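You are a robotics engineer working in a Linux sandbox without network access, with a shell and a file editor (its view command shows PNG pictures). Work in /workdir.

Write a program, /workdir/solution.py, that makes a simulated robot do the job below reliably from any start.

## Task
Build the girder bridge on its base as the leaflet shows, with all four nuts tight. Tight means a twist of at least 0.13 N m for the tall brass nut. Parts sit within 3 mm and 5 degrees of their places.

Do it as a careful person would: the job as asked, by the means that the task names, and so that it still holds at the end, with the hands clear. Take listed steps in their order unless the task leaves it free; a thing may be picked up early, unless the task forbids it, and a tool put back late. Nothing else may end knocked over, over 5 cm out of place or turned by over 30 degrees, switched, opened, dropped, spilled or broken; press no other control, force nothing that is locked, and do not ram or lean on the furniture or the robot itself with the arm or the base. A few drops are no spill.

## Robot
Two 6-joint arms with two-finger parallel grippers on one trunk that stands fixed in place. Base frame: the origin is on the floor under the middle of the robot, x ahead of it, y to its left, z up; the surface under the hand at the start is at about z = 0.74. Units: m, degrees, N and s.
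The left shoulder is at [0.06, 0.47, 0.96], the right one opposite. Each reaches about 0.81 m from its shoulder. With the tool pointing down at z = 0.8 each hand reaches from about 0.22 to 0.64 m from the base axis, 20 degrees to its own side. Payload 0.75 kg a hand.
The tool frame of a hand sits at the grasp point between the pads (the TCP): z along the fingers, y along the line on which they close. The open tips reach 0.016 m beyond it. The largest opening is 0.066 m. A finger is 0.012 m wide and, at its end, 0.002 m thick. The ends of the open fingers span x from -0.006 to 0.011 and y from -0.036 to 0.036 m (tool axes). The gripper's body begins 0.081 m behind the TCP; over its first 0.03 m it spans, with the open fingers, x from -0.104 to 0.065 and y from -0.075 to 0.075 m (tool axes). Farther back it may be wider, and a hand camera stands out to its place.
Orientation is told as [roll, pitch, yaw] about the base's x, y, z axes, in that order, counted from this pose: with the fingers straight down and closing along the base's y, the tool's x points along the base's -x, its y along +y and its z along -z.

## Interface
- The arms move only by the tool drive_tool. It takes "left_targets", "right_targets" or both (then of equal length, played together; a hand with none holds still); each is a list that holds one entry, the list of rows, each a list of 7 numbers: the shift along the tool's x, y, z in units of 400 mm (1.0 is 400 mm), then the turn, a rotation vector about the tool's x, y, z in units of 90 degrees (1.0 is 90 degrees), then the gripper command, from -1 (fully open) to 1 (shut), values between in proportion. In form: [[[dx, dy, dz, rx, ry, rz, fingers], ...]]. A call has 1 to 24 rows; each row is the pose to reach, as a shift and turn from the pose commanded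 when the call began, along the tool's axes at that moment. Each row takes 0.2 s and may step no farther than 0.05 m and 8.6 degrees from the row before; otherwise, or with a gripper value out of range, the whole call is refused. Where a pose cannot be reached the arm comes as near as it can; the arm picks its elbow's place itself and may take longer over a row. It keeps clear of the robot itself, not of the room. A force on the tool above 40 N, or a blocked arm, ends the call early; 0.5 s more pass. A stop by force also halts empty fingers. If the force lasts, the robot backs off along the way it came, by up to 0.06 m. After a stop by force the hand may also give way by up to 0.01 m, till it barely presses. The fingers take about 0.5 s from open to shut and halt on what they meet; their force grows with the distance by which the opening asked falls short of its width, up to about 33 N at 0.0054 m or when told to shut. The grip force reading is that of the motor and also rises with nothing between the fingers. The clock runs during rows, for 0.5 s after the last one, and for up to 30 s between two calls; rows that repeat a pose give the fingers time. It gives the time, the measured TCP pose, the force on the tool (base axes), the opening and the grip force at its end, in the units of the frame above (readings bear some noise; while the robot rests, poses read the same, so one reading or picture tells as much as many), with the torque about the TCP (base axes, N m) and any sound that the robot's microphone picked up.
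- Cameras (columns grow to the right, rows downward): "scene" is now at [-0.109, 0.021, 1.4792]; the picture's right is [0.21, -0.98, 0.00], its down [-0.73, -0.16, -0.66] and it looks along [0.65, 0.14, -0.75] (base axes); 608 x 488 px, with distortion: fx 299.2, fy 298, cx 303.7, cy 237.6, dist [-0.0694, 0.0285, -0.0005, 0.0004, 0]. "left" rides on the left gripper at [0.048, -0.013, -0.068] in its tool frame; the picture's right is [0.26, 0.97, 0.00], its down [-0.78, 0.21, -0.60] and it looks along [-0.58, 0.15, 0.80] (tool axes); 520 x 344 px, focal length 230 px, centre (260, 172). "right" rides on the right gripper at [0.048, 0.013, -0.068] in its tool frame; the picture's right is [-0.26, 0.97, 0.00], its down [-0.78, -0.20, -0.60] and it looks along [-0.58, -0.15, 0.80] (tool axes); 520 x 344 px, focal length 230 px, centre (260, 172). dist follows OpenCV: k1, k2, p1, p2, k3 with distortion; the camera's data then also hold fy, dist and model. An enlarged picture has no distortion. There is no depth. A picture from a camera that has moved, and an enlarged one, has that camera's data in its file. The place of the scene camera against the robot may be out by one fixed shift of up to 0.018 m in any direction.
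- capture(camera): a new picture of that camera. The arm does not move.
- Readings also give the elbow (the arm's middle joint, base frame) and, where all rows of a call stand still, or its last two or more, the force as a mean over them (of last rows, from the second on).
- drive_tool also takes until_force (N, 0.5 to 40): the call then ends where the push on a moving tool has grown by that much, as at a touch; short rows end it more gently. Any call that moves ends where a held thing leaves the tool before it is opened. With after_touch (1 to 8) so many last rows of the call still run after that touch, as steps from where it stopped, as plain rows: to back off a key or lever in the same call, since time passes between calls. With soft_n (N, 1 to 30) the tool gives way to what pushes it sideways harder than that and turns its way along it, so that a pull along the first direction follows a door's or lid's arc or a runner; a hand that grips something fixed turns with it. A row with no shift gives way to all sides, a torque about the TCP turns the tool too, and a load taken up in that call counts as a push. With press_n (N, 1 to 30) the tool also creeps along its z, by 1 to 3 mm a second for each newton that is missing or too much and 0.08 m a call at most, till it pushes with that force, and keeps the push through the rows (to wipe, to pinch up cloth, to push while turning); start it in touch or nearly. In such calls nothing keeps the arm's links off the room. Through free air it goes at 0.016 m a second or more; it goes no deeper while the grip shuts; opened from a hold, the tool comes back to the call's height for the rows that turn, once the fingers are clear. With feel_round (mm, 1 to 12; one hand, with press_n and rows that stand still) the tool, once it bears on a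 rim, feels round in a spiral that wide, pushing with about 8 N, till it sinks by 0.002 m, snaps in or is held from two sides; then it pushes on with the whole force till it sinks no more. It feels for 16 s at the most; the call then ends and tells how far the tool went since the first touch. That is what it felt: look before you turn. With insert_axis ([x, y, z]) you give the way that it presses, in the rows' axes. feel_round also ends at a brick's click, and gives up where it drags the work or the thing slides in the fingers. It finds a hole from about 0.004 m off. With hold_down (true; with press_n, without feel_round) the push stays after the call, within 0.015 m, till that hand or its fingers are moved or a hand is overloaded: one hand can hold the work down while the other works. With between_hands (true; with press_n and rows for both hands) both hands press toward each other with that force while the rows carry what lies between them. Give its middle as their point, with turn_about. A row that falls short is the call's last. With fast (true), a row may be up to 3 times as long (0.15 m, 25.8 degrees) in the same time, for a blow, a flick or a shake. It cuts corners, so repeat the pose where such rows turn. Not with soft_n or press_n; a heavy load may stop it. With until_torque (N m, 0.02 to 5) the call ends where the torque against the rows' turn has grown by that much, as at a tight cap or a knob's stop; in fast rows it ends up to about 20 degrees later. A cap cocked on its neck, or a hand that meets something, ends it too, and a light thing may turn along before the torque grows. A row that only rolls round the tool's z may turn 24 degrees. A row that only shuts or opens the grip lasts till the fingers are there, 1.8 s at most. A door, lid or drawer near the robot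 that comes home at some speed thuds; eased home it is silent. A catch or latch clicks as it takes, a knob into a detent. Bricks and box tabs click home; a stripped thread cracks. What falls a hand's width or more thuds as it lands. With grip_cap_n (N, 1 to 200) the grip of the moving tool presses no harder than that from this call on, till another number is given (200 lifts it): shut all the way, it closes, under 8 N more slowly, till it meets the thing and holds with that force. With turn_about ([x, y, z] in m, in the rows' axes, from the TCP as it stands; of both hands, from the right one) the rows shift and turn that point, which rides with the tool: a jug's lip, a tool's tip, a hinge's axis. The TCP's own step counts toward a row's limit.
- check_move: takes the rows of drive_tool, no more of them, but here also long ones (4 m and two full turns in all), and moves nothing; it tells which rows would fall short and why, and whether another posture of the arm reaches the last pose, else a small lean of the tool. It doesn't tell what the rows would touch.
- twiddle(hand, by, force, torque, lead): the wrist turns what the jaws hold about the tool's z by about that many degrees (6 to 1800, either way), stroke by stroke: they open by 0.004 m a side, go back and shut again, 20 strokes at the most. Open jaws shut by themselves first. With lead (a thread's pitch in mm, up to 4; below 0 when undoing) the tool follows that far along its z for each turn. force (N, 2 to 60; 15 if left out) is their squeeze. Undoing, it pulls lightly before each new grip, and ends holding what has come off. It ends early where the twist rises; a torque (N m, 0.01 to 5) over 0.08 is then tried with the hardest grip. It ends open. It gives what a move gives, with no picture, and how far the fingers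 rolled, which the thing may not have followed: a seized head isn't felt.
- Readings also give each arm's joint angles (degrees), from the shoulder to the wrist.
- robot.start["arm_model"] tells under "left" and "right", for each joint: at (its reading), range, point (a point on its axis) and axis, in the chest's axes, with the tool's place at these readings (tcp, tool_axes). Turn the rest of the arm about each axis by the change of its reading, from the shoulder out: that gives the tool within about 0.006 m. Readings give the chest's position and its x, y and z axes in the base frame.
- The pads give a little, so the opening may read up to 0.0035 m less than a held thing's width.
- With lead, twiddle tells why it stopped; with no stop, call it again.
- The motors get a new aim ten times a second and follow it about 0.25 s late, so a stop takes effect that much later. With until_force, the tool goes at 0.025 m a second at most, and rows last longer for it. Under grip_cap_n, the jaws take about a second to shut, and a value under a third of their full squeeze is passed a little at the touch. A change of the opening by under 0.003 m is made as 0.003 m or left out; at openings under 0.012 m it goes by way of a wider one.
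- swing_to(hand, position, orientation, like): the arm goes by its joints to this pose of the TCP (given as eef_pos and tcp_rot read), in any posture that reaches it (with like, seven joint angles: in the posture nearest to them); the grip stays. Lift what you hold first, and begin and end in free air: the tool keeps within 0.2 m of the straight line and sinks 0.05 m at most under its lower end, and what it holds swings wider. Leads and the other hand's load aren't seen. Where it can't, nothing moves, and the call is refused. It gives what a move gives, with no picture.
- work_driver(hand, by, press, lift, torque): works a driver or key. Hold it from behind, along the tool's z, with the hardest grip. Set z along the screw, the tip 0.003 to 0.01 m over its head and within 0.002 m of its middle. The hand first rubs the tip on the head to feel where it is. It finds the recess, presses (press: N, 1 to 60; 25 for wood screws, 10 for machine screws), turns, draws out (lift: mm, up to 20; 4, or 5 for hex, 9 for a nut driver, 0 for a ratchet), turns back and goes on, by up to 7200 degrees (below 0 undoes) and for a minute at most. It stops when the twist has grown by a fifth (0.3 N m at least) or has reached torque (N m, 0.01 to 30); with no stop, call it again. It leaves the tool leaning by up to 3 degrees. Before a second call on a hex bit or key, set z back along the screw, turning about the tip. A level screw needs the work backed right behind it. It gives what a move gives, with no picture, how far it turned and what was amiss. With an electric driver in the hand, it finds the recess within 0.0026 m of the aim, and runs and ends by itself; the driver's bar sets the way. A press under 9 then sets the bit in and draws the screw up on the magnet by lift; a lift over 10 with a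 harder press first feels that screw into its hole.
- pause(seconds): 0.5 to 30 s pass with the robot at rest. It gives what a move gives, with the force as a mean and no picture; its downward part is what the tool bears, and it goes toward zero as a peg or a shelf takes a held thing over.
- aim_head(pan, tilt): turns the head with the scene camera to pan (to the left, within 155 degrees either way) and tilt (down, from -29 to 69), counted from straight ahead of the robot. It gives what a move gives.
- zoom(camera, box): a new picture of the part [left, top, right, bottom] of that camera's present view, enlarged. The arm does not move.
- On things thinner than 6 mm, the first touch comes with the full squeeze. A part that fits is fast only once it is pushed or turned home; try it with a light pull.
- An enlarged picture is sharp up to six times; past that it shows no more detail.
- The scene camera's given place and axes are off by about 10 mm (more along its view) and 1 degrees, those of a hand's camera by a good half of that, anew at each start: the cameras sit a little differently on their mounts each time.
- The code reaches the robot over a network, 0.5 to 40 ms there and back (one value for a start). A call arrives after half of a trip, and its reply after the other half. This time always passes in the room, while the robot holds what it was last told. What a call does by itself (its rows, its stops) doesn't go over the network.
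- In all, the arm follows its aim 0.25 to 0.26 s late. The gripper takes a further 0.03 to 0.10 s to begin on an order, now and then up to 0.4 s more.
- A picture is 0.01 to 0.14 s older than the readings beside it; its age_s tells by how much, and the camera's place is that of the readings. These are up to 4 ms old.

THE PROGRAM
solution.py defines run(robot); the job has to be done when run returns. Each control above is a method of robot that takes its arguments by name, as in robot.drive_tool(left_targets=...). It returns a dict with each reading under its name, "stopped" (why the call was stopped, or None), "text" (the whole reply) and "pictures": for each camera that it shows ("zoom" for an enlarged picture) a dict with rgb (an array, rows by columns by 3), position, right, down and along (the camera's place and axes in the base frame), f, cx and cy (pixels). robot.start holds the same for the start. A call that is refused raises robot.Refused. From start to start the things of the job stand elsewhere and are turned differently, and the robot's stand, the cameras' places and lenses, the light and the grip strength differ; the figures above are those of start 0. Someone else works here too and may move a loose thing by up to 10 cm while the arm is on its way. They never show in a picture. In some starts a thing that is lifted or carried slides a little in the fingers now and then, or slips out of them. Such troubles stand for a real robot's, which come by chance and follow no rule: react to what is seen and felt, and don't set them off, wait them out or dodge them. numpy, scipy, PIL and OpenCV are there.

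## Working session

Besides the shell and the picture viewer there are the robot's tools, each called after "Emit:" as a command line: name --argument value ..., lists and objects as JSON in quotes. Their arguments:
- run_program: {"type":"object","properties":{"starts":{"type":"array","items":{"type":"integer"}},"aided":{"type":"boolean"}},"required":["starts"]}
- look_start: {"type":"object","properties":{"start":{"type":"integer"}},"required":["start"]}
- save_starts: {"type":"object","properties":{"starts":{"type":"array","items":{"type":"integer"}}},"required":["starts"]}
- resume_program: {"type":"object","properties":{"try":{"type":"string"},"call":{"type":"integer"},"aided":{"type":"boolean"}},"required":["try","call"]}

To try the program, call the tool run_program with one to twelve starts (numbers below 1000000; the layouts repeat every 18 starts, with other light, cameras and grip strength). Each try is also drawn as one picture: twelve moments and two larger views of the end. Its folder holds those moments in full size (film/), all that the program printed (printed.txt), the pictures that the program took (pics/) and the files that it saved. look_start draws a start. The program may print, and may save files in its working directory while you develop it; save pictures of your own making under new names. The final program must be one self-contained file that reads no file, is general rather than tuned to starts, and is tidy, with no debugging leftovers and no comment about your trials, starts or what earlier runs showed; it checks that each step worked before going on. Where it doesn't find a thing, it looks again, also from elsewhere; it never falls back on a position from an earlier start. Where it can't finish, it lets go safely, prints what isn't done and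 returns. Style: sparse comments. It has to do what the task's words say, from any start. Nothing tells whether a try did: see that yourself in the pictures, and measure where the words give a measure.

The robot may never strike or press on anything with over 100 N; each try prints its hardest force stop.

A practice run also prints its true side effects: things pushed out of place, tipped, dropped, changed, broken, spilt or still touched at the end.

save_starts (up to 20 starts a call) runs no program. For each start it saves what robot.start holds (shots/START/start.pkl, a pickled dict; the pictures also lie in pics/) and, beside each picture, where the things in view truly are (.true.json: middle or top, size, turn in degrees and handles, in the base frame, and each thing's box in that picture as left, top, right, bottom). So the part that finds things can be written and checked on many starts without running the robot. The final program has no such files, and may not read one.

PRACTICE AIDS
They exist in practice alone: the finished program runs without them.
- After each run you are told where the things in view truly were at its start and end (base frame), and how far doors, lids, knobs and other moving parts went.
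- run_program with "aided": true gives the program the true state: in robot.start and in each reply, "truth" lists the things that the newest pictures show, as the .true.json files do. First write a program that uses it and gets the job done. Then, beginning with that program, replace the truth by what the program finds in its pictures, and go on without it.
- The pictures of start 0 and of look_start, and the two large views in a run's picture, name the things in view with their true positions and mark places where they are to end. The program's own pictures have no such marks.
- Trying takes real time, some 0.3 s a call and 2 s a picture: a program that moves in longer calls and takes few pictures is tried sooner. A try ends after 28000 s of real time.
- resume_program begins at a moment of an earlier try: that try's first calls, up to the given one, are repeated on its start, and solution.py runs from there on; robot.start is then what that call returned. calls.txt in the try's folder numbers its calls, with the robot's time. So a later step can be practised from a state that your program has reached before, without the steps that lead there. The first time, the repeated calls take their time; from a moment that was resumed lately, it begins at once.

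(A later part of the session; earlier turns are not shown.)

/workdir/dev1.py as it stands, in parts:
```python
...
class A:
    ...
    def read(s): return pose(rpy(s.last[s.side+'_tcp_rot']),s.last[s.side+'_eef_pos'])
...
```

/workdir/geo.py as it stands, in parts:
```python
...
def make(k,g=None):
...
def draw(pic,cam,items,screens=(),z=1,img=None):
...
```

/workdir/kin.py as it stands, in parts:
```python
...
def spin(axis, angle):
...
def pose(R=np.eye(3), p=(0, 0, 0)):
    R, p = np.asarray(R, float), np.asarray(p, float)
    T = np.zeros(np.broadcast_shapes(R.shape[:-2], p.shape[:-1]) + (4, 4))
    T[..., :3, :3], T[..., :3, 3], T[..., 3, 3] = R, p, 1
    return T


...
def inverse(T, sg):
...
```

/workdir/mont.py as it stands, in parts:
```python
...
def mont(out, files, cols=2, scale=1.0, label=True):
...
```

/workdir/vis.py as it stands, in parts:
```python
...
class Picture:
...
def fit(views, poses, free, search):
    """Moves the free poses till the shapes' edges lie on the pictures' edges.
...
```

```bash
cd /workdir && cat vis.py && cat geo.py && cat solution.py && cat mont.py
```

```text
from kin import *
import cv2
from scipy.spatial import ConvexHull

MM = 0.001
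# hue (degrees), hue tolerance, least and most saturation in white-balanced log-chroma
COLOURS = {
    'teal': (-154, 22, 0.22, 2.0), 'wood': (-6, 16, 0.2, 0.75), 'cream': (-12, 28, 0.085, 0.33),
    'green': (-96, 24, 0.14, 2.0), 'blue': (172, 18, 0.25, 2.0), 'red': (34, 16, 0.3, 2.0),
    'yellow': (-23, 13, 0.5, 3.0), 'brass': (-15, 14, 0.27, 1.0), 'steel': None, 'dark': None}
NAMES = list(COLOURS)
OPPONENT = np.array([[1, 0, -1], [1, -2, 1]]) / np.sqrt([[2], [6]])


def box(x, y, z):
    x, y = [v if np.ndim(v) else (-v / 2, v / 2) for v in (x, y)]
    return np.array([(i, j, k) for i in x for j in y for k in z], float)


def lathe(rings, at=(0, 0), n=24):
    a = np.arange(n) * 2 * np.pi / n
    grow = 2 / np.sqrt(3) if n == 6 else 1 + (np.pi / n) ** 2 / 4
    return np.array([(at[0] + grow * d / 2 * np.cos(t), at[1] + grow * d / 2 * np.sin(t), z) for d, z in rings for t in a])


class Shape:
    """Convex solids (vertices in mm, colour) with holes (solid, x, y, z0, z1, diameter), cut into short edges."""

    def __init__(self, solids, holes=(), step=2.0):
        rows, planes, self.first = [], [], []
        for i, (V, colour) in enumerate(solids):
            hull = ConvexHull(V)
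            eq = hull.equations
            self.first.append(sum(map(len, planes)))
            planes.append(np.unique(eq.round(6), axis=0))
            for f, (tri, near) in enumerate(zip(hull.simplices, hull.neighbors)):
                for j, g in enumerate(near):
                    bend = eq[f, :3] @ eq[g, :3]
                    if g > f and bend < 0.9999:
                        a, b = V[np.delete(tri, j)]
                        n = int(np.linalg.norm(b - a) / step) + 1
                        rows += [(*(a + (b - a) * (k + 0.5) / n), *(b - a) / n, *eq[f, :3], *eq[g, :3], 0, bend < 0.8, i)
                                 for k in range(n)]
        for i, x, y, z0, z1, d in holes:
            for t in np.arange(12) * np.pi / 6:
                c, s = np.cos(t), np.sin(t)
                rows += [(x + c * d / 2, y + s * d / 2, z, -s * d / 4, c * d / 4, 0, 0, 0, up, -c, -s, 0,
                          (z1 - z0) / d, z1 - z0 > d, i) for z, up in ((z0, -1), (z1, 1))]
        E = np.array(rows, float)
        self.at, self.along, self.n1, self.n2 = E[:, :3] * MM, E[:, 3:6] * MM, E[:, 6:9], E[:, 9:12]
        self.depth, self.crease, self.owner = E[:, 12], E[:, 13] > 0, E[:, 14].astype(int)
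        self.colour = np.array([NAMES.index(c) for _, c in solids])[self.owner]
        self.lot = np.arange(len(E)) * 0.6180339887 % 1
        self.planes = (np.vstack(planes) * [1, 1, 1, MM]).astype(np.float32)
        self.corners = np.vstack([V for V, _ in solids]) * MM
        self.low, self.high = self.corners.min(0), self.corners.max(0)
        self.middle = (self.low + self.high) / 2

    def hides(self, P, eye, margin):
        """For each point and solid: does the solid stand between the point and the eye?"""
        N, d = self.planes[:, :3].T, self.planes[:, 3] - np.float32(margin)
        a, b = P.astype(np.float32) @ N + d, eye.astype(np.float32) @ N + d
        with np.errstate(divide='ignore', invalid='ignore'):
            t = a / (a - b)
        enter = np.maximum.reduceat(np.where(a > 0, np.where(b > 0, 2, t), 0), self.first, axis=1)
        leave = np.minimum.reduceat(np.where(b > 0, t, 1), self.first, axis=1)
        return enter < leave


def chroma(rgb):
    return np.log(rgb + 8) @ OPPONENT.T.astype(np.float32)


class Picture:
    def __init__(self, data, grey=None):
        self.f, self.centre = data['f'], np.array([data['cx'], data['cy']]) - 0.5
        U, _, V = np.linalg.svd(np.array([data['right'], data['down'], data['along']]).T)
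        self.told = pose(U @ V, data['position'])
        self.rgb = cv2.GaussianBlur(np.asarray(data['rgb'], np.float32), (0, 0), 0.7)
        self.size = np.array(self.rgb.shape[1::-1])
        tint = chroma(self.rgb)
        if grey is None:
            pale = tint[::3, ::3][self.rgb[::3, ::3].mean(2) > 55]
            grey = np.zeros(2)
            for width in (0.25, 0.1, 0.05):
                near = pale[np.linalg.norm(pale - grey, axis=1) < width]
                grey = np.median(near, 0) if len(near) > 50 else grey
        self.grey = grey
        tint = tint - np.float32(grey)
        self.hue, self.sat = np.degrees(np.arctan2(tint[..., 1], tint[..., 0])), np.hypot(tint[..., 0], tint[..., 1])
        self.maps = {}

    def likeness(self, name):
        if name not in self.maps:
            if COLOURS[name]:
                hue, tol, least, most = COLOURS[name]
                m = 1 / (1 + (((self.hue - hue + 180) % 360 - 180) / tol) ** 4)
                m *= np.clip((self.sat / least - 0.6) / 0.8, 0, 1) * np.clip((1.2 - self.sat / most) / 0.4, 0, 1)
            else:
                m = np.clip((0.22 - self.sat) / 0.1, 0, 1)
            self.maps[name] = m.astype(np.float32)
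        return self.maps[name]

    def project(self, P):
        return self.f * P[..., :2] / np.maximum(P[..., 2:], 1e-3) + self.centre

    def rays(self, uv):
        return np.concatenate([(np.asarray(uv) - self.centre) / self.f, np.ones(np.shape(uv)[:-1] + (1,))], -1)

    def edges(self, uv, normal, colour, outline, reach):
        """The three likeliest edges along each normal: offsets (px) and scores."""
        s = np.arange(-reach - 4, reach + 5, dtype=np.float32)
        grid = (uv[:, None] + s[:, None] * normal[:, None]).astype(np.float32)
        side = normal[:, None, ::-1].astype(np.float32) * np.float32([1.3, -1.3])
        rgb = sum(cv2.remap(self.rgb, grid + k * side, None, cv2.INTER_LINEAR, borderMode=cv2.BORDER_REPLICATE) for k in (-1, 0, 1)) / 3
        d = rgb[:, 2:] - rgb[:, :-2]
        slope = np.sqrt(d.mean(2) ** 2 + 2 * ((d @ OPPONENT.T.astype(np.float32)) ** 2).sum(2))
        like = np.zeros(grid.shape[:2], np.float32)
        for c in np.unique(colour):
            like[colour == c] = cv2.remap(self.likeness(NAMES[c]), grid[colour == c], None, cv2.INTER_LINEAR, borderMode=cv2.BORDER_REPLICATE)
        g, before, after = slope[:, 3:-3], slope[:, 2:-4], slope[:, 4:-2]
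        inner = np.maximum(like[:, 2:-6], like[:, 1:-7])
        outer = np.minimum(like[:, 6:-2], like[:, 7:-1])
        plain = (colour >= NAMES.index('steel'))[:, None]
        strength = g / (g + 0.12 * rgb[:, 4:-4].mean(2) + 2)
        score = strength * inner * np.where(outline[:, None] & ~plain, 1 - outer, 0.5) * (g >= before) * (g > after) * (strength > 0.2)
        best = np.argsort(-score, 1)[:, :3]
        g, before, after, score = (np.take_along_axis(v, best, 1) for v in (g, before, after, score))
        return best - reach + np.clip((after - before) / (2 * (2 * g - before - after) + 1e-6), -0.5, 0.5), score


def chain(poses, links):
    T = np.eye(4)
    for link in links:
        T = T @ (poses[link] if isinstance(link, str) else link)
    return T


def offset(T):
    return np.r_[T[:3, 3], Rot.from_matrix(T[:3, :3]).as_rotvec()]


def nudge(d):
    return pose(Rot.from_rotvec(d[3:]).as_matrix(), d[:3])


def visible(pic, cam, shape, T, screens, holes=True, spacing=5.0):
    """Edge samples of a shape that the camera should see: index, pixel, outward normal, outline flag."""
    M = inv(cam) @ T
    eye = inv(M)[:3, 3]
    v = eye - shape.at
    far = np.linalg.norm(v, axis=1)
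    a, b = (shape.n1 * v).sum(1) / far, (shape.n2 * v).sum(1) / far
    outline = (a * b < 0) & ((a > 0) | (-a * b >= shape.depth * (1 - a * a)))
    i = np.flatnonzero(outline | (shape.crease & (a > 0.15) & (b > 0.15)) if holes else outline & (shape.depth == 0))
    P = apply(M, shape.at[i])
    uv = pic.project(P)
    t = pic.project(P + 0.01 * shape.along[i] @ M[:3, :3].T) - uv
    length = 100 * np.linalg.norm(t, axis=1)
    keep = (P[:, 2] > 0.02) & np.all((uv > 4) & (uv < pic.size - 5), 1) & (shape.lot[i] * spacing < length)
    i, P, uv, t = i[keep], P[keep], uv[keep], t[keep]
    hidden = shape.hides(shape.at[i], eye, -0.1 * MM)
    hidden[np.arange(len(i)), shape.owner[i]] = False
    keep = ~hidden.any(1)
    for other, To, margin in screens:
        if other is not shape or To is not T:
            k = np.flatnonzero(keep)
            keep[k] = ~other.hides(apply(inv(To) @ T, shape.at[i[k]]), (inv(To) @ cam)[:3, 3], margin).any(1)
    i, P, uv, t = i[keep], P[keep], uv[keep], t[keep]
    normal = t[:, ::-1] * [1, -1] / np.linalg.norm(t, axis=1, keepdims=True)
    out = pic.project(P + 1e-4 * (shape.n1[i] + shape.n2[i]) @ M[:3, :3].T) - uv
    return i, uv, normal * np.where((out * normal).sum(1) < 0, -1, 1)[:, None], outline[i]


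def fit(views, poses, free, search):
    """Moves the free poses till the shapes' edges lie on the pictures' edges.

    views: (picture, camera chain, {name: (shape, chain)} to match, [(shape, chain, margin)] that only hide).
    free: {pose name: six standard deviations of its prior, in its own axes}; search: radii (m), coarse to fine.
    Returns the poses, their covariances and, for each view and name, (samples, share of them that matched).
    """
    start, poses = poses, dict(poses)
    slot = {name: slice(6 * k, 6 * k + 6) for k, name in enumerate(free)}
    prior = 1 / np.concatenate([np.asarray(s, float) for s in free.values()] or [[]]) ** 2
    for radius in search:
        blocks, keys = [], []
        for n, (pic, links, bodies, screens) in enumerate(views):
            cam = chain(poses, links)
            placed = {name: chain(poses, c) for name, (_, c) in bodies.items()}
            blinds = [(s, chain(poses, c), m) for s, c, m in screens] + [(bodies[k][0], T, -0.1 * MM) for k, T in placed.items()]
            for name, (shape, body) in bodies.items():
                i, uv, normal, outline = visible(pic, cam, shape, placed[name], blinds, radius < 3.5 * MM)
                if len(i) < 3:
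                    continue
                X = apply(placed[name], shape.at[i])
                P = apply(inv(cam), X)
                reach = int(np.clip(pic.f * radius / np.median(P[:, 2]), 3, 60))
                found, score = pic.edges(uv, normal, shape.colour[i], outline, reach)
                pull = np.c_[normal, -(normal * P[:, :2]).sum(1) / P[:, 2]] * (pic.f / P[:, 2:]) @ cam[:3, :3].T
                J = np.zeros((len(i), len(prior)))
                for sign, c in ((1, body), (-1, links)):
                    for k, link in enumerate(c):
                        if isinstance(link, str) and link in slot:
                            W = chain(poses, c[:k + 1])
                            J[:, slot[link]] += sign * np.c_[pull @ W[:3, :3], np.cross(X - W[:3, 3], pull) @ W[:3, :3]]
                sure = outline & (shape.colour[i] < NAMES.index('steel'))
                blocks.append((J, found, score, np.full(len(i), reach), np.full(len(i), 1 / (1 + len(i) / 60)), sure))
                keys += [(n, name)] * len(i)
        if not blocks:
            return poses, {name: np.diag(np.square(free[name])) for name in free}, {}
        J, found, score, reach, share, sure = (np.concatenate(v) for v in zip(*blocks))
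        drift = np.concatenate([offset(inv(start[name]) @ poses[name]) for name in free] or [[]])
        step = np.zeros(len(prior))
        for shrink in (0.6, 0.6, 0.45, 0.35, 0.25, 0.2, 0.15, 0.15):
            width = np.maximum(reach * shrink, 0.7)[:, None]
            miss = found - (J @ step)[:, None]
            w = score * np.exp(-0.5 * (miss / width) ** 2)
            w /= w.sum(1, keepdims=True) + 0.15
            w *= share[:, None] / (0.7 * width) ** 2
            H = (J.T * w.sum(1)) @ J + np.diag(prior)
            step = np.linalg.solve(H, J.T @ (w * found).sum(1) - prior * drift)
        for name in free:
            poses[name] = poses[name] @ nudge(step[slot[name]])
    hit = ((np.abs(found - (J @ step)[:, None]) < 1.5) & (score > 0.1)).any(1)
    tally = {}
    for key, h, s in zip(keys, hit, sure):
        tally.setdefault(key, []).append((h, s))
    for key, v in tally.items():
        h, s = np.array(v).T
        h = h[s] if s.any() else h
        tally[key] = (len(h), h.mean())
    C = np.linalg.inv(H)
    return poses, {name: C[slot[name], slot[name]] for name in free}, tally
from vis import *
G=dict(
 tie=dict(L=95.25,W=19.05,t=1.5,fl=44.,H=12.,ft=1.5,d=4.,D=6.5,s=38.1),
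 girder=dict(L=101.6,W=31.75,t=1.5,H=12.,d=4.,D=6.5,s=38.1,pd=6.,ph=21.,pc=17.5,pt=3.),
 deck=dict(L=241.3,W=50.8,t=1.5,H=12.,d=4.,D=6.5,s=101.6,row=12.7),
 truss=dict(s=101.6,td=14.,H=52.,D=6.8,cw=12.,ch=10.,cl=191.,fw=16.,ft=1.5,wt=2.,wh=12.,ps=33.87,pd=6.,ph=61.,pc=57.5,pt=3.),
 pier=dict(D=22.,H=36.,c=0.5,d=6.7),
 nut=dict(D=13.,H=10.,d=6.5),
 base=dict(L=270.,W=116.,H=12.,tl=124.,tw=112.,sx=101.6,sy=38.1,rd=6.,rh=117.,rc=113.,rt=3.))
def make(k,g=None):
    g=type('g',(),g or G[k])
    if k=='tie':
        return Shape([(box(g.L,g.W,(0,g.t)),'yellow')]+[(box(g.fl,(s*g.W/2,s*(g.W/2-g.ft)),(0.2,g.H)),'yellow') for s in (-1,1)],
            [(0,12.7*i,0,0,g.t,g.d) for i in range(-2,3)]+[(0,s*g.s,0,0,g.t,g.D) for s in (-1,1)],1.5)
    if k=='girder':
        return Shape([(box(g.L,g.W,(g.H-g.t,g.H)),'green')]+[(box(g.L,(s*g.W/2,s*(g.W/2-g.t)),(0,g.H-0.2)),'green') for s in (-1,1)]+[(lathe([(g.pd,g.H),(g.pd,g.pc),(g.pt,g.ph)],n=12),'steel')],
            [(0,12.7*(i+.5),6.35*s,g.H-g.t,g.H,g.d) for i in range(-4,4) for s in (-1,1)]+[(0,s*g.s,0,g.H-g.t,g.H,g.D) for s in (-1,1)])
    if k=='deck':
        return Shape([(box(g.L,g.W,(0,g.t)),'blue')]+[(box(g.L,(s*g.W/2,s*(g.W/2-g.t)),(0.2,g.H)),'blue') for s in (-1,1)],
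            [(0,12.7*i,g.row*j,0,g.t,g.d) for i in range(-9,10) for j in (-1.5,-.5,.5,1.5) if abs(i)!=8 or abs(j)>1]+[(0,s*g.s,0,0,g.t,g.D) for s in (-1,1)],3)
    if k=='truss':
        return Shape([(lathe([(g.td,0),(g.td,g.H)],(s*g.s,0)),'red') for s in (-1,1)]+[(box(g.cl,g.cw,(g.H-g.ch,g.H)),'red'),(box(g.cl,g.fw,(0,g.ft)),'red'),(box(g.cl,g.wt,(0.2,g.wh)),'red')]
            +[(lathe([(g.pd,g.H),(g.pd,g.pc),(g.pt,g.ph)],(s*g.ps,0),12),'steel') for s in (-1,1)],[(i,s*g.s,0,0,g.H,g.D) for i,s in enumerate((-1,1))],2.5)
    if k=='pier':
        return Shape([(lathe([(g.D-2*g.c,0),(g.D,g.c),(g.D,g.H-g.c),(g.D-2*g.c,g.H)],n=36),'cream')],[(0,0,0,0,g.H,g.d)],1.5)
    if k=='nut':
        return Shape([(lathe([(g.D,0),(g.D,g.H)],n=6),'brass')],[(0,0,0,0,g.H,g.d)],0.8)
    if k=='base':
        return Shape([(box(g.L,g.W,(0,g.H)),'wood'),(box(g.tl,g.tw,(g.H,g.H+0.2)),'teal')]+[(lathe([(g.rd,g.H),(g.rd,g.rc),(g.rt,g.rh)],(a*g.sx,b*g.sy),16),'steel') for a in (-1,1) for b in (-1,1)],step=2.5)
def draw(pic,cam,items,screens=(),z=1,img=None):
    im=np.clip(pic.rgb,0,255).astype(np.uint8)[...,::-1].copy() if img is None else img
    if z!=1 and img is None: im=cv2.resize(im,None,fx=z,fy=z,interpolation=cv2.INTER_CUBIC)
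    bl=list(screens)+[(s,T,-1e-4) for s,T in items]
    for s,T in items:
        i,uv,n,o=visible(pic,cam,s,T,bl,spacing=3)
        for (u,v),oo in zip(uv,o):
            cv2.circle(im,(int(((u+.5)*z-.5)*16),int(((v+.5)*z-.5)*16)),10,(255,0,255) if oo else (255,255,0),-1,cv2.LINE_AA,4)
    return im
import sys; sys.path.insert(0,'/workdir')
from dev1 import *
np.set_printoptions(precision=2,suppress=True,linewidth=170)
BAND=np.array([0.3,0.7,0.45,0.5,0.3,0.45])*DEG
def run(robot):
    L=A(robot,'left');R=A(robot,'right')
    R.go([0.33,-0.4,1.0],[0,0,0])
    p0=np.array([0.47,0.09,0.92]); a=[0,-20,-50]
    L.go(p0,a)
    rng=np.random.default_rng(1)
    def q(): return inverse(L.read(),1)
    q0=L.q.copy()
    for x in list(np.arange(0,2.1,.125))+list(np.arange(2,-1,-.125)):
        L.rows([q0+x*BAND*[1,1,1,1,1,1]]); LOG.append(('ramp',L.q-q0,q()-q0))
    for k in range(3):
        L.rows([L.q]*10); LOG.append(('ramp',L.q-q0,q()-q0))
    for method in ('dith1','dith2','dith3','dith4'):
        E=[]
        for k in range(6):
            T=pose(rpy(np.array(a)+rng.normal(size=3)*0.7),p0+rng.normal(size=3)*0.003); qd=inverse(T,1); errs=[]
            bias=np.zeros(6)
            for it in range(2):
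                e=qd-q()
                if it: bias+=e
                amp={'dith1':np.linspace(1.6,0,12),'dith2':np.repeat(np.linspace(1.5,0,9),2),'dith3':np.linspace(1.6,0.5,20),'dith4':np.repeat(np.linspace(1.3,0.6,7),3)}[method]
                sg=(-1)**(np.arange(len(amp))//{'dith2':2,'dith4':3}.get(method,1))
                L.rows([qd+bias]+[qd+bias+BAND*x*[1,1,-1,1,-1,1] for x in amp*sg]+[qd+bias])
                errs.append(np.linalg.norm(L.read()[:3,3]-T[:3,3])*1e3)
                LOG.append(('err',method,it,qd,q(),L.q.copy()))
            E.append(errs); L.pics((1.6,),'base')
        print(method,*np.array(E).T)
    pickle.dump(LOG,open('log.pkl','wb'))
import sys, cv2, numpy as np
def mont(out, files, cols=2, scale=1.0, label=True):
    ims=[cv2.imread(f) if isinstance(f,str) else f for f in files]
    ims=[cv2.resize(i,None,fx=scale,fy=scale,interpolation=cv2.INTER_AREA if scale<1 else cv2.INTER_CUBIC) for i in ims]
    h=max(i.shape[0] for i in ims); w=max(i.shape[1] for i in ims)
    rows=(len(ims)+cols-1)//cols
    M=np.zeros((h*rows,w*cols,3),np.uint8)
    for k,i in enumerate(ims):
        y,x=(k//cols)*h,(k%cols)*w
        M[y:y+i.shape[0],x:x+i.shape[1]]=i
        if label and isinstance(files[k],str):
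            cv2.putText(M,'/'.join(files[k].split('/')[-3::2])[-28:],(x+3,y+12),0,0.4,(0,255,255),1)
    cv2.imwrite(out,M)
if __name__=='__main__':
    mont(sys.argv[1], sys.argv[4:], int(sys.argv[2]), float(sys.argv[3]))
```

View /workdir/start0/pics/000_scene.png

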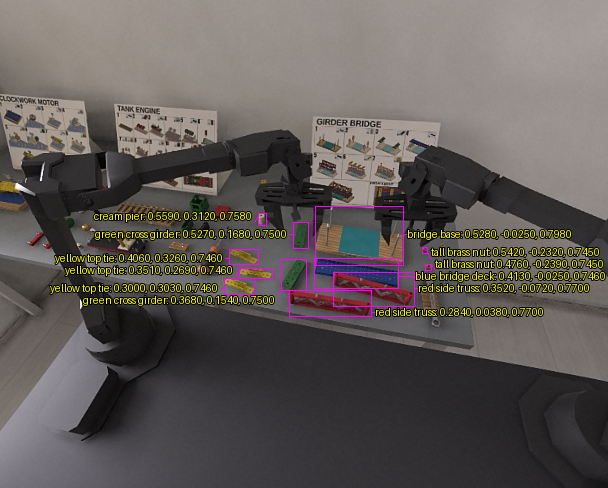

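```bash
cd /workdir && ls v runs runs/00*/ | head -150; cat t8.py; cat t6.py
```

```text
runs:
001_start0
003_start0
004_start0
005_start0
006_start0
006_start1
006_start2
006_start5
007_start0
007_start2

runs/001_start0/:
calls.txt
film
film.png
pics
printed.txt
solution.py

runs/003_start0/:
calls.txt
film
film.png
pics
printed.txt
solution.py

runs/004_start0/:
calls.txt
film
film.png
log.pkl
pics
printed.txt
solution.py

runs/005_start0/:
calls.txt
film
film.png
log.pkl
pics
printed.txt
solution.py

runs/006_start0/:
calls.txt
film
film.png
pics
printed.txt
solution.py

runs/006_start1/:
calls.txt
film
film.png
pics
printed.txt
solution.py

runs/006_start2/:
calls.txt
film
film.png
pics
printed.txt
solution.py

runs/006_start5/:
calls.txt
film
film.png
pics
printed.txt
solution.py

runs/007_start0/:
calls.txt
film
film.png
log.pkl
pics
printed.txt
solution.py

runs/007_start2/:
calls.txt
film
film.png
log.pkl
pics
printed.txt
solution.py

v:
a.png
b.png
c.png
from kin import *
import pickle
np.set_printoptions(precision=2,suppress=True,linewidth=170)
L=pickle.load(open('runs/007_start0/log.pkl','rb'))
for e in L:
    if e[0]=='ramp': print(e[1]/DEG,e[2]/DEG)
for e in L:
    if e[0]=='err' and e[1] in ('dith2','dith3'): print(e[1],e[2],(e[4]-e[3])/DEG,(e[4]-e[5])/DEG)
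from geo import *
import pickle
from scipy.optimize import least_squares
np.set_printoptions(precision=2,suppress=True,linewidth=170)
P=pickle.load(open('geo.pkl','rb')); F=pickle.load(open('geofit2.pkl','rb'))
def on(x,y,yaw): return pose(spin(2,yaw*DEG),(x,y,0.74))
truth={'tie':on(.406,.326,-105),'girder':on(.368,.154,-14),'pier':on(.559,.312,0),'base':on(.528,-.025,-90),'nut':on(.476,-.239,165),'deck':on(.413,-.025,-90)}
def grav(q,sg):
    def U(q):
        T=forward(q,sg); w=T[2,3]-TOOL*T[2,2]; e=0.96+UPPER*np.cos(q[1]+KINK)
        return 0.9*(T[2,3]-0.1*T[2,2])+0.6*w+0.9*e
    return np.array([(U(q+1e-5*np.eye(6)[i])-U(q))/1e-5 for i in range(6)])*9.8
for side,sg in (('left',1),('right',-1)):
    D=[]
    for k,idx,T in F:
        p=P[idx[0]]
        if p[2]!=side or idx[0] in (2,8,64,67): continue
        r=p[4]; tool=pose(rpy(r[side+'_tcp_rot']),r[side+'_eef_pos']); q=inverse(tool,sg)
        W=truth.get(k) if k!='truss' else (on(.284,.038,91) if sg>0 else on(.352,-.072,83))
        D.append((k,q,inv(tool)@Picture(p[3]).told,W,T,grav(q,sg)))
    for name,use in (('cart',[0,1,0,0]),('joint',[1,0,0,0]),('joint+grav',[1,0,1,0]),('joint+cart',[1,1,0,0]),('joint+tool',[1,0,0,1]),('all',[1,1,1,1])):
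        def res(x,pr=False):
            out=[]
            for k,q,M,W,T,g in D:
                A=forward(q+x[:6]*use[0]-x[12:18]*g*use[2],sg); A[:3,3]+=x[6:9]*use[1]; A[:3,:3]=Rot.from_rotvec(x[9:12]*use[1]).as_matrix()@A[:3,:3]
                A=A@nudge(x[18:24]*use[3])
                X=A@M@nudge(x[24:30])@T; e=np.r_[(X[:3,3]-W[:3,3])*1e3,Rot.from_matrix(X[:3,:3]@W[:3,:3].T).as_rotvec(degrees=True)*3]
                if k in('pier','nut'): e[5]=0; e[3:]*=.5
                out.append(e)
                if pr: print('   ',k,e[:3],e[3:]/3)
            return np.r_[np.ravel(out),x[:24]/0.3,x[24:27]/0.004,x[27:30]/0.01]
        s=least_squares(res,np.zeros(30)); e=s.fun[:-30].reshape(-1,6)
        print(side,name,'rms mm',e[:,:3].std(0),'deg',e[:,3:].std(0)/3,'\n  dq',s.x[:6]/DEG,'cart',s.x[6:9]*1e3,s.x[9:12]/DEG,'flex',s.x[12:18]/DEG,'tool',s.x[18:21]*1e3,s.x[21:24]/DEG,'mount',s.x[24:27]*1e3,s.x[27:30]/DEG)
    res(s.x,True)
```

```bash
cd /workdir && python3 t8.py; ls runs/001_start0/pics runs/004_start0/pics | head -120
```

```text
[0. 0. 0. 0. 0. 0.] [ 0.11 -0.07 -0.21  0.1   0.7   0.34]
[0.04 0.09 0.06 0.06 0.04 0.06] [ 0.1  -0.07 -0.2   0.04  0.38  0.37]
[0.08 0.18 0.11 0.13 0.08 0.11] [ 0.1  -0.1  -0.12  0.07  0.24  0.35]
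[0.11 0.26 0.17 0.19 0.11 0.17] [ 0.13 -0.1  -0.09  0.01  0.19  0.5 ]
[0.15 0.35 0.22 0.25 0.15 0.23] [ 0.11  0.14 -0.04  0.22  0.64  0.45]
[0.19 0.44 0.28 0.31 0.19 0.28] [ 0.11  0.15 -0.07  0.22  0.65  0.44]
[0.22 0.52 0.34 0.37 0.22 0.34] [0.1  0.1  0.09 0.27 0.35 0.4 ]
[0.26 0.61 0.39 0.44 0.26 0.39] [0.13 0.19 0.19 0.25 0.67 0.54]
[0.3  0.7  0.45 0.5  0.3  0.45] [0.1  0.34 0.17 0.35 0.74 0.44]
[0.34 0.79 0.51 0.56 0.34 0.51] [0.11 0.43 0.2  0.77 0.59 0.39]
[0.38 0.88 0.56 0.63 0.38 0.56] [0.12 0.43 0.29 0.86 0.5  0.44]
[0.41 0.96 0.62 0.69 0.41 0.62] [0.09 0.46 0.62 0.86 0.24 0.39]
[0.45 1.05 0.67 0.75 0.45 0.67] [0.16 0.75 0.57 0.81 0.8  0.49]
[0.49 1.14 0.73 0.81 0.49 0.73] [0.2  0.7  0.67 0.82 0.65 0.51]
[0.52 1.23 0.79 0.88 0.52 0.79] [0.24 0.81 0.6  0.85 0.41 0.52]
[0.56 1.31 0.84 0.94 0.56 0.84] [0.29 0.96 0.78 0.92 0.79 0.62]
[0.6 1.4 0.9 1.  0.6 0.9] [0.28 0.93 0.89 0.96 0.51 0.58]
[0.6 1.4 0.9 1.  0.6 0.9] [0.28 0.93 0.89 0.96 0.51 0.58]
[0.56 1.31 0.84 0.94 0.56 0.84] [0.28 0.99 0.77 0.94 0.67 0.61]
[0.52 1.23 0.79 0.88 0.52 0.79] [0.31 0.99 0.79 0.89 0.85 0.66]
[0.49 1.14 0.73 0.81 0.49 0.73] [0.29 0.97 0.84 0.98 0.43 0.58]
[0.45 1.05 0.67 0.75 0.45 0.67] [0.29 1.   0.76 0.96 0.58 0.6 ]
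[0.41 0.96 0.62 0.69 0.41 0.62] [0.31 1.01 0.73 0.91 0.79 0.65]
[0.38 0.88 0.56 0.63 0.38 0.56] [0.32 1.05 0.44 0.56 0.8  0.59]
[0.34 0.79 0.51 0.56 0.34 0.51] [0.31 1.03 0.36 0.62 1.01 0.64]
[0.3  0.7  0.45 0.5  0.3  0.45] [0.31 0.95 0.48 0.64 0.26 0.62]
[0.26 0.61 0.39 0.44 0.26 0.39] [0.32 0.96 0.46 0.62 0.36 0.64]
[0.22 0.52 0.34 0.37 0.22 0.34] [0.33 1.   0.33 0.57 0.65 0.69]
[0.19 0.44 0.28 0.31 0.19 0.28] [0.31 1.   0.32 0.63 0.37 0.62]
[0.15 0.35 0.22 0.25 0.15 0.23] [0.32 1.02 0.2  0.61 0.57 0.66]
[0.11 0.26 0.17 0.19 0.11 0.17] [0.34 0.99 0.17 0.54 0.23 0.14]
[0.08 0.18 0.11 0.13 0.08 0.11] [0.37 0.96 0.21 0.41 0.2  0.25]
[0.04 0.09 0.06 0.06 0.04 0.06] [0.38 1.   0.11 0.4  0.45 0.17]
[0. 0. 0. 0. 0. 0.] [ 0.32  1.05 -0.07 -0.01  0.64  0.17]
[-0.04 -0.09 -0.06 -0.06 -0.04 -0.06] [ 0.28  1.06 -0.37  0.01  0.83  0.13]
[-0.08 -0.18 -0.11 -0.13 -0.08 -0.11] [ 0.26  1.   -0.21  0.05  0.23 -0.01]
[-0.11 -0.26 -0.17 -0.19 -0.11 -0.17] [ 0.18  0.97 -0.23  0.07  0.27 -0.09]
[-0.15 -0.35 -0.22 -0.25 -0.15 -0.23] [ 0.14  0.89 -0.22  0.03  0.04 -0.11]
[-0.19 -0.44 -0.28 -0.31 -0.19 -0.28] [ 0.12  0.94 -0.32  0.01  0.19 -0.12]
[-0.22 -0.52 -0.34 -0.38 -0.22 -0.34] [ 0.03  0.71 -0.32  0.    0.22 -0.28]
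[-0.26 -0.61 -0.39 -0.44 -0.26 -0.39] [-0.03  0.72 -0.53  0.04  0.33 -0.34]
[-0.26 -0.61 -0.39 -0.44 -0.26 -0.39] [-0.03  0.72 -0.53  0.04  0.33 -0.34]
[-0.26 -0.61 -0.39 -0.44 -0.26 -0.39] [-0.03  0.72 -0.53  0.04  0.33 -0.34]
[-0.26 -0.61 -0.39 -0.44 -0.26 -0.39] [-0.03  0.72 -0.53  0.04  0.33 -0.34]
dith2 0 [ 0.03  0.61 -0.15  0.19  0.33  0.07] [ 0.03  0.61 -0.15  0.19  0.33  0.07]
dith2 1 [-0.12 -0.22  0.09  0.28 -0.08 -0.29] [-0.08  0.38 -0.06  0.47  0.25 -0.22]
dith2 0 [ 0.05  0.43 -0.08  0.11  0.44  0.03] [ 0.05  0.43 -0.08  0.11  0.44  0.03]
dith2 1 [-0.18  0.21 -0.24 -0.1  -0.12 -0.32] [-0.13  0.63 -0.32  0.01  0.32 -0.29]
dith2 0 [-0.01  0.64 -0.43  0.01  0.37  0.04] [-0.01  0.64 -0.43  0.01  0.37  0.04]
dith2 1 [ 0.06 -0.04  0.26  0.1   0.17 -0.12] [ 0.05  0.6  -0.17  0.11  0.54 -0.08]
dith2 0 [ 0.01  0.57 -0.52  0.06  0.51 -0.08] [ 0.01  0.57 -0.52  0.06  0.51 -0.08]
dith2 1 [-0.08 -0.22  0.52  0.29 -0.12 -0.02] [-0.07  0.35  0.01  0.36  0.39 -0.09]
dith2 0 [ 0.04  0.53 -0.22  0.26  0.45 -0.14] [ 0.04  0.53 -0.22  0.26  0.45 -0.14]
dith2 1 [-0.11 -0.06  0.2  -0.12 -0.25 -0.05] [-0.07  0.47 -0.03  0.14  0.2  -0.19]
dith2 0 [ 0.02  0.25 -0.03  0.03  0.06 -0.06] [ 0.02  0.25 -0.03  0.03  0.06 -0.06]
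dith2 1 [ 0.03  0.25 -0.11  0.    0.24 -0.02] [ 0.05  0.5  -0.15  0.03  0.3  -0.08]
dith3 0 [-0.05  0.42 -0.17  0.06  0.34 -0.07] [-0.05  0.42 -0.17  0.06  0.34 -0.07]
dith3 1 [ 0.03  0.4   0.04  0.12 -0.25 -0.04] [-0.02  0.82 -0.13  0.18  0.09 -0.11]
dith3 0 [ 0.01  0.75 -0.15  0.22  0.15  0.01] [ 0.01  0.75 -0.15  0.22  0.15  0.01]
dith3 1 [ 0.01  0.26 -0.1  -0.11  0.25 -0.07] [ 0.02  1.   -0.25  0.11  0.4  -0.06]
dith3 0 [ 0.11  0.84 -0.16  0.2   0.07  0.  ] [ 0.11  0.84 -0.16  0.2   0.07  0.  ]
dith3 1 [-0.03  0.15 -0.12 -0.35  0.15  0.12] [ 0.08  0.99 -0.28 -0.15  0.22  0.13]
dith3 0 [-0.01  0.27 -0.17  0.18  0.25 -0.06] [-0.01  0.27 -0.17  0.18  0.25 -0.06]
dith3 1 [ 0.01  0.32  0.05 -0.09  0.05  0.11] [ 0.    0.59 -0.12  0.09  0.3   0.05]
dith3 0 [-0.04  0.39 -0.39 -0.03  0.58  0.07] [-0.04  0.39 -0.39 -0.03  0.58  0.07]
dith3 1 [ 0.03  0.21  0.07  0.08  0.12 -0.12] [-0.01  0.6  -0.32  0.04  0.7  -0.05]
dith3 0 [ 0.1   0.58 -0.42  0.13  0.49 -0.03] [ 0.1   0.58 -0.42  0.13  0.49 -0.03]
dith3 1 [-0.03  0.18  0.28  0.   -0.33 -0.01] [ 0.07  0.76 -0.13  0.13  0.15 -0.04]
runs/001_start0/pics:
000_left.json
000_left.png
000_right.json
000_right.png
000_scene.json
000_scene.png
001_zoom.json
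001_zoom.png
003_scene.json
003_scene.png
004_zoom.json
004_zoom.png
005_zoom.json
005_zoom.png
006_zoom.json
006_zoom.png
007_zoom.json
007_zoom.png
008_zoom.json
008_zoom.png
009_zoom.json
009_zoom.png
010_zoom.json
010_zoom.png
011_zoom.json
011_zoom.png

runs/004_start0/pics:
000_left.json
000_left.png
000_right.json
000_right.png
000_scene.json
000_scene.png
003_scene.json
003_scene.png
004_zoom.json
004_zoom.png
005_zoom.json
005_zoom.png
006_zoom.json
006_zoom.png
007_zoom.json
007_zoom.png
008_zoom.json
008_zoom.png
012_left.json
012_left.png
013_zoom.json
013_zoom.png
018_left.json
018_left.png
019_zoom.json
019_zoom.png
024_left.json
024_left.png
025_zoom.json
025_zoom.png
030_left.json
030_left.png
031_zoom.json
031_zoom.png
036_left.json
036_left.png
037_zoom.json
037_zoom.png
041_left.json
041_left.png
042_zoom.json
042_zoom.png
047_left.json
047_left.png
048_zoom.json
048_zoom.png
053_left.json
053_left.png
054_zoom.json
054_zoom.png
059_left.json
059_left.png
060_zoom.json
060_zoom.png
065_left.json
065_left.png
066_zoom.json
066_zoom.png
070_left.json
070_left.png
071_zoom.json
071_zoom.png
076_left.json
076_left.png
077_zoom.json
077_zoom.png
082_left.json
082_left.png
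083_zoom.json
083_zoom.png
087_left.json
087_left.png
088_zoom.json
088_zoom.png
093_left.json
093_left.png
094_zoom.json
094_zoom.png
099_left.json
099_left.png
100_zoom.json
100_zoom.png
101_zoom.json
101_zoom.png
106_left.json
106_left.png
107_zoom.json
107_zoom.png
113_right.json
113_right.png
114_zoom.json
```

```bash
cd /workdir && sed -i 's/rh=117.,rc=113./rh=114.,rc=109.5/' geo.py && cat > t9.py <<'E'
from geo import *
import pickle,sys
np.set_printoptions(precision=2,suppress=True,linewidth=170)
L=pickle.load(open('runs/007_start0/log.pkl','rb'))
base=make('base')
W=pose(spin(2,-90*DEG),(.528,-.025,.74))
last=None;out=[];init=None
for e in L:
    if e[0]=='go' and e[1]=='left': last=e[4]
    if e[0]=='pic':
        k,d=list(e[3]['pictures'].items())[0]
        if k!='left': continue
        p=Picture(d)
        if init is None:
            best=None
            for dx in(-.02,0,.02):
              for dy in(-.02,0,.02):
                P,C,t=fit([(p,['c'],{'b':(base,['b'])},[])],{'c':p.told,'b':pose(np.eye(3),(dx,dy,0))@W},{'b':[.02]*3+[.1]*3},[.02,.015,.01,.006,.003,.002,.001])
                s=t[(0,'b')][1]
                if best is None or s>best[0]: best=(s,P['b'])
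            init=best[1]; cv2.imwrite('v/a.png',draw(p,p.told,[(base,init)],z=2))
        P,C,t=fit([(p,['c'],{'b':(base,['b'])},[])],{'c':p.told,'b':init},{'b':[.02]*3+[.1]*3},[.004,.003,.002,.001,.001])
        tool=pose(rpy(last['left_tcp_rot']),last['left_eef_pos'])
        X=init@inv(P['b'])@tool   # true tool if base were at init
        print(t[(0,'b')],(X[:3,3]-tool[:3,3])*1e3,Rot.from_matrix(X[:3,:3]@tool[:3,:3].T).as_rotvec(degrees=True),(inverse(X,1)-inverse(tool,1))/DEG,np.sqrt(np.diag(C['b']))[:3]*1e3)
E
python3 t9.py
```

```text
(175, np.float64(0.8057142857142857)) [-0.05  0.04 -0.06] [-0.01 -0.02 -0.  ] [ 0.   -0.02  0.06 -0.   -0.06 -0.  ] [0.27 0.28 0.48]
(175, np.float64(0.8228571428571428)) [ 0.46 -0.04  0.02] [0.09 0.09 0.07] [-0.02  0.15 -0.28 -0.04  0.26  0.08] [0.25 0.25 0.44]
(178, np.float64(0.8089887640449438)) [0.64 0.6  0.02] [ 0.09 -0.04  0.16] [-0.05  0.02 -0.06 -0.15  0.05  0.17] [0.25 0.26 0.44]
(175, np.float64(0.8114285714285714)) [ 1.31 -0.37  0.95] [0.14 0.14 0.17] [-0.04  0.3  -0.74 -0.1   0.63  0.21] [0.27 0.26 0.46]
(179, np.float64(0.8212290502793296)) [1.22 0.42 0.84] [0.2  0.04 0.33] [-0.04  0.15 -0.47 -0.31  0.45  0.45] [0.25 0.26 0.44]
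(169, np.float64(0.7988165680473372)) [ 0.03  0.06 -0.34] [-0.05 -0.09 -0.04] [-0.   -0.05  0.17 -0.   -0.23 -0.05] [0.27 0.26 0.46]
(170, np.float64(0.8235294117647058)) [ 0.66 -0.1   0.18] [0.1  0.17 0.15] [-0.04  0.21 -0.44 -0.03  0.42  0.17] [0.24 0.25 0.43]
(172, np.float64(0.7965116279069767)) [0.79 0.39 0.45] [0.06 0.09 0.12] [-0.08  0.1  -0.28 -0.02  0.29  0.06] [0.26 0.25 0.44]
(179, np.float64(0.8044692737430168)) [ 0.39  0.33 -0.11] [0.07 0.1  0.09] [-0.05  0.09 -0.15 -0.01  0.18  0.05] [0.26 0.27 0.45]
(174, np.float64(0.8333333333333334)) [ 0.17  0.19 -0.02] [0.07 0.16 0.11] [-0.04  0.09 -0.19  0.02  0.26  0.08] [0.24 0.26 0.44]
(178, np.float64(0.8202247191011236)) [0.5  0.36 0.29] [0.05 0.06 0.08] [-0.06  0.06 -0.17 -0.01  0.2   0.04] [0.26 0.26 0.45]
(177, np.float64(0.8022598870056498)) [0.51 0.19 0.21] [ 0.06 -0.02  0.11] [-0.02  0.05 -0.14 -0.11  0.11  0.14] [0.26 0.26 0.46]
(178, np.float64(0.8089887640449438)) [ 0.37  0.77 -0.04] [0.08 0.05 0.14] [-0.06  0.   -0.02 -0.07  0.1   0.11] [0.24 0.25 0.43]
(177, np.float64(0.8418079096045198)) [-0.14  0.67 -0.32] [0.03 0.05 0.11] [-0.04 -0.06  0.16 -0.01 -0.04  0.08] [0.24 0.26 0.44]
(175, np.float64(0.8)) [ 0.53 -0.3   0.23] [0.09 0.09 0.03] [-0.01  0.18 -0.39 -0.03  0.33  0.05] [0.26 0.26 0.45]
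(181, np.float64(0.8121546961325967)) [ 0.6   1.21 -0.03] [ 0.01 -0.02  0.13] [-0.13 -0.08  0.14 -0.03 -0.07  0.01] [0.27 0.28 0.46]
(174, np.float64(0.8160919540229885)) [ 0.57 -0.08  0.06] [0.13 0.17 0.13] [-0.03  0.22 -0.43 -0.04  0.41  0.15] [0.24 0.25 0.44]
(180, np.float64(0.8166666666666667)) [ 0.39  0.63 -0.21] [0.05 0.1  0.11] [-0.08  0.05 -0.06  0.02  0.12  0.03] [0.24 0.25 0.43]
(172, np.float64(0.8197674418604651)) [ 0.4  -0.06  0.13] [ 0.04  0.15 -0.02] [-0.06  0.14 -0.3   0.11  0.3  -0.1 ] [0.25 0.25 0.44]
(172, np.float64(0.8197674418604651)) [-0.03  0.12 -0.3 ] [0.04 0.08 0.02] [-0.01  0.05 -0.04  0.02  0.08  0.01] [0.25 0.25 0.44]
(175, np.float64(0.8)) [1.27 0.75 0.76] [ 0.03 -0.09  0.15] [-0.11  0.01 -0.16 -0.12  0.09  0.09] [0.28 0.26 0.46]
(178, np.float64(0.8202247191011236)) [0.3  0.01 0.49] [0.1  0.04 0.1 ] [ 0.01  0.07 -0.24 -0.11  0.26  0.16] [0.25 0.26 0.45]
(175, np.float64(0.8342857142857143)) [0.81 0.19 0.35] [0.04 0.06 0.1 ] [-0.07  0.12 -0.28 -0.02  0.24  0.06] [0.26 0.26 0.45]
(170, np.float64(0.8117647058823529)) [ 1.01 -0.24  0.29] [0.1  0.16 0.12] [-0.05  0.28 -0.57 -0.01  0.48  0.11] [0.25 0.24 0.44]
```

View /workdir/v/a.png

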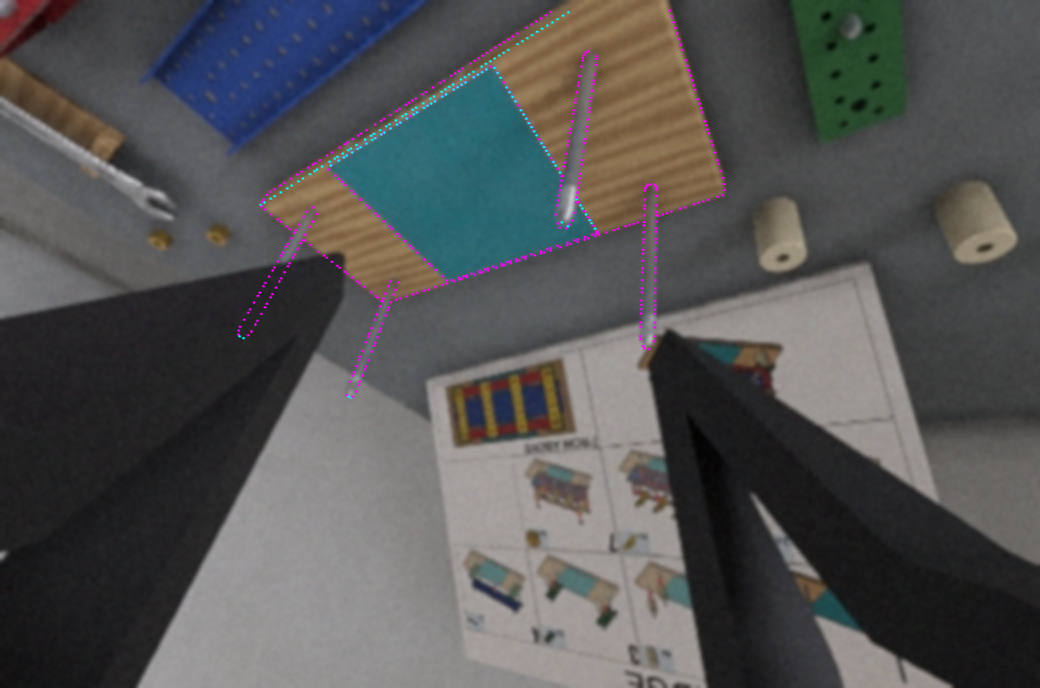

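```bash
cd /workdir && ls shots/0 shots/0/pics; python3 - <<'E'
import json,glob
print(open('shots/0/pics/000_scene.true.json').read()[:1500])
E
```

```text
shots/0:
pics
start.pkl

shots/0/pics:
000_left.json
000_left.png
000_left.true.json
000_right.json
000_right.png
000_right.true.json
000_scene.json
000_scene.png
000_scene.true.json
{"time_s": 0.0, "things": [{"name": "bridge base", "centre": [0.528, -0.025, 0.798], "size": [0.27, 0.116, 0.117], "yaw": -90.0, "tilt": 0, "foot_top_z": [0.74, 0.857], "box": [315, 206, 403, 265]}, {"name": "cream pier", "centre": [0.651, 0.213, 0.758], "size": [0.022, 0.022, 0.036], "yaw": 172.0, "tilt": 0, "foot_top_z": [0.74, 0.776]}, {"name": "cream pier", "centre": [0.695, 0.276, 0.758], "size": [0.022, 0.022, 0.036], "yaw": -94.0, "tilt": 0, "foot_top_z": [0.74, 0.776]}, {"name": "cream pier", "centre": [0.559, 0.312, 0.758], "size": [0.022, 0.022, 0.036], "yaw": -140.0, "tilt": 0, "foot_top_z": [0.74, 0.776], "box": [258, 213, 266, 225]}, {"name": "cream pier", "centre": [0.624, 0.13, 0.758], "size": [0.022, 0.022, 0.036], "yaw": 175.0, "tilt": 0, "foot_top_z": [0.74, 0.776]}, {"name": "green cross girder", "centre": [0.527, 0.168, 0.75], "size": [0.102, 0.032, 0.021], "yaw": 3.0, "tilt": 0, "foot_top_z": [0.74, 0.761], "box": [293, 222, 308, 248]}, {"name": "green cross girder", "centre": [0.368, 0.154, 0.75], "size": [0.102, 0.032, 0.021], "yaw": -14.0, "tilt": 0, "foot_top_z": [0.74, 0.761], "box": [281, 259, 306, 290]}, {"name": "blue bridge deck", "centre": [0.413, -0.025, 0.746], "size": [0.241, 0.051, 0.012], "yaw": -90.0, "tilt": 0, "foot_top_z": [0.74, 0.752], "box": [314, 258, 398, 288]}, {"name": "red side truss", "centre": [0.352, -0.072, 0.77], "size": [0.217, 0.016, 0.061], "yaw": 83.0, "tilt": 0, "foot_top_z": [0.74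, 0.801], "box": [333, 272, 414, 306]}
```

```bash
cd /workdir && cat > lay.py <<'E'
import json,cv2,numpy as np
from mont import mont
def things(s): return json.load(open(f'shots/{s}/pics/000_scene.true.json'))['things']
COL={'bridge base':(90,150,200),'cream pier':(200,230,240),'green cross girder':(40,160,40),'blue bridge deck':(200,80,30),'red side truss':(40,40,220),'yellow top tie':(30,210,230),'tall brass nut':(20,130,200)}
if __name__=='__main__':
    ims=[]
    for s in range(18):
        im=np.full((290,400,3),70,np.uint8)
        px=lambda x,y:(int((0.5-y)*360),int((0.85-x)*360))
        for sg in (1,-1):
            cv2.circle(im,px(0.06,0.47*sg),int(0.59*360),(120,120,120),1); cv2.circle(im,px(0.06,0.47*sg),int(0.70*360),(95,95,95),1)
        for t in things(s):
            c=np.array(t['centre'][:2]);a=np.radians(t['yaw']);R=np.array([[np.cos(a),-np.sin(a)],[np.sin(a),np.cos(a)]])
            P=np.array([px(*(c+R@np.array([i*t['size'][0],j*t['size'][1]])/2)) for i,j in((1,1),(1,-1),(-1,-1),(-1,1))])
            cv2.fillPoly(im,[P],COL.get(t['name'],(150,150,150)))
        b=things(s)[0]
        cv2.putText(im,f"{s}: {b['centre'][0]:.3f},{b['centre'][1]:.3f},{b['yaw']:.0f}",(3,14),0,0.5,(255,255,255),1)
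        ims.append(im[:250])
    mont('v/a.png',ims,4)
    print({t['name'] for s in range(18) for t in things(s)})
E
python3 lay.py
```

```text
{'green cross girder', 'cream pier', 'blue bridge deck', 'red side truss', 'yellow top tie', 'tall brass nut', 'bridge base'}
```

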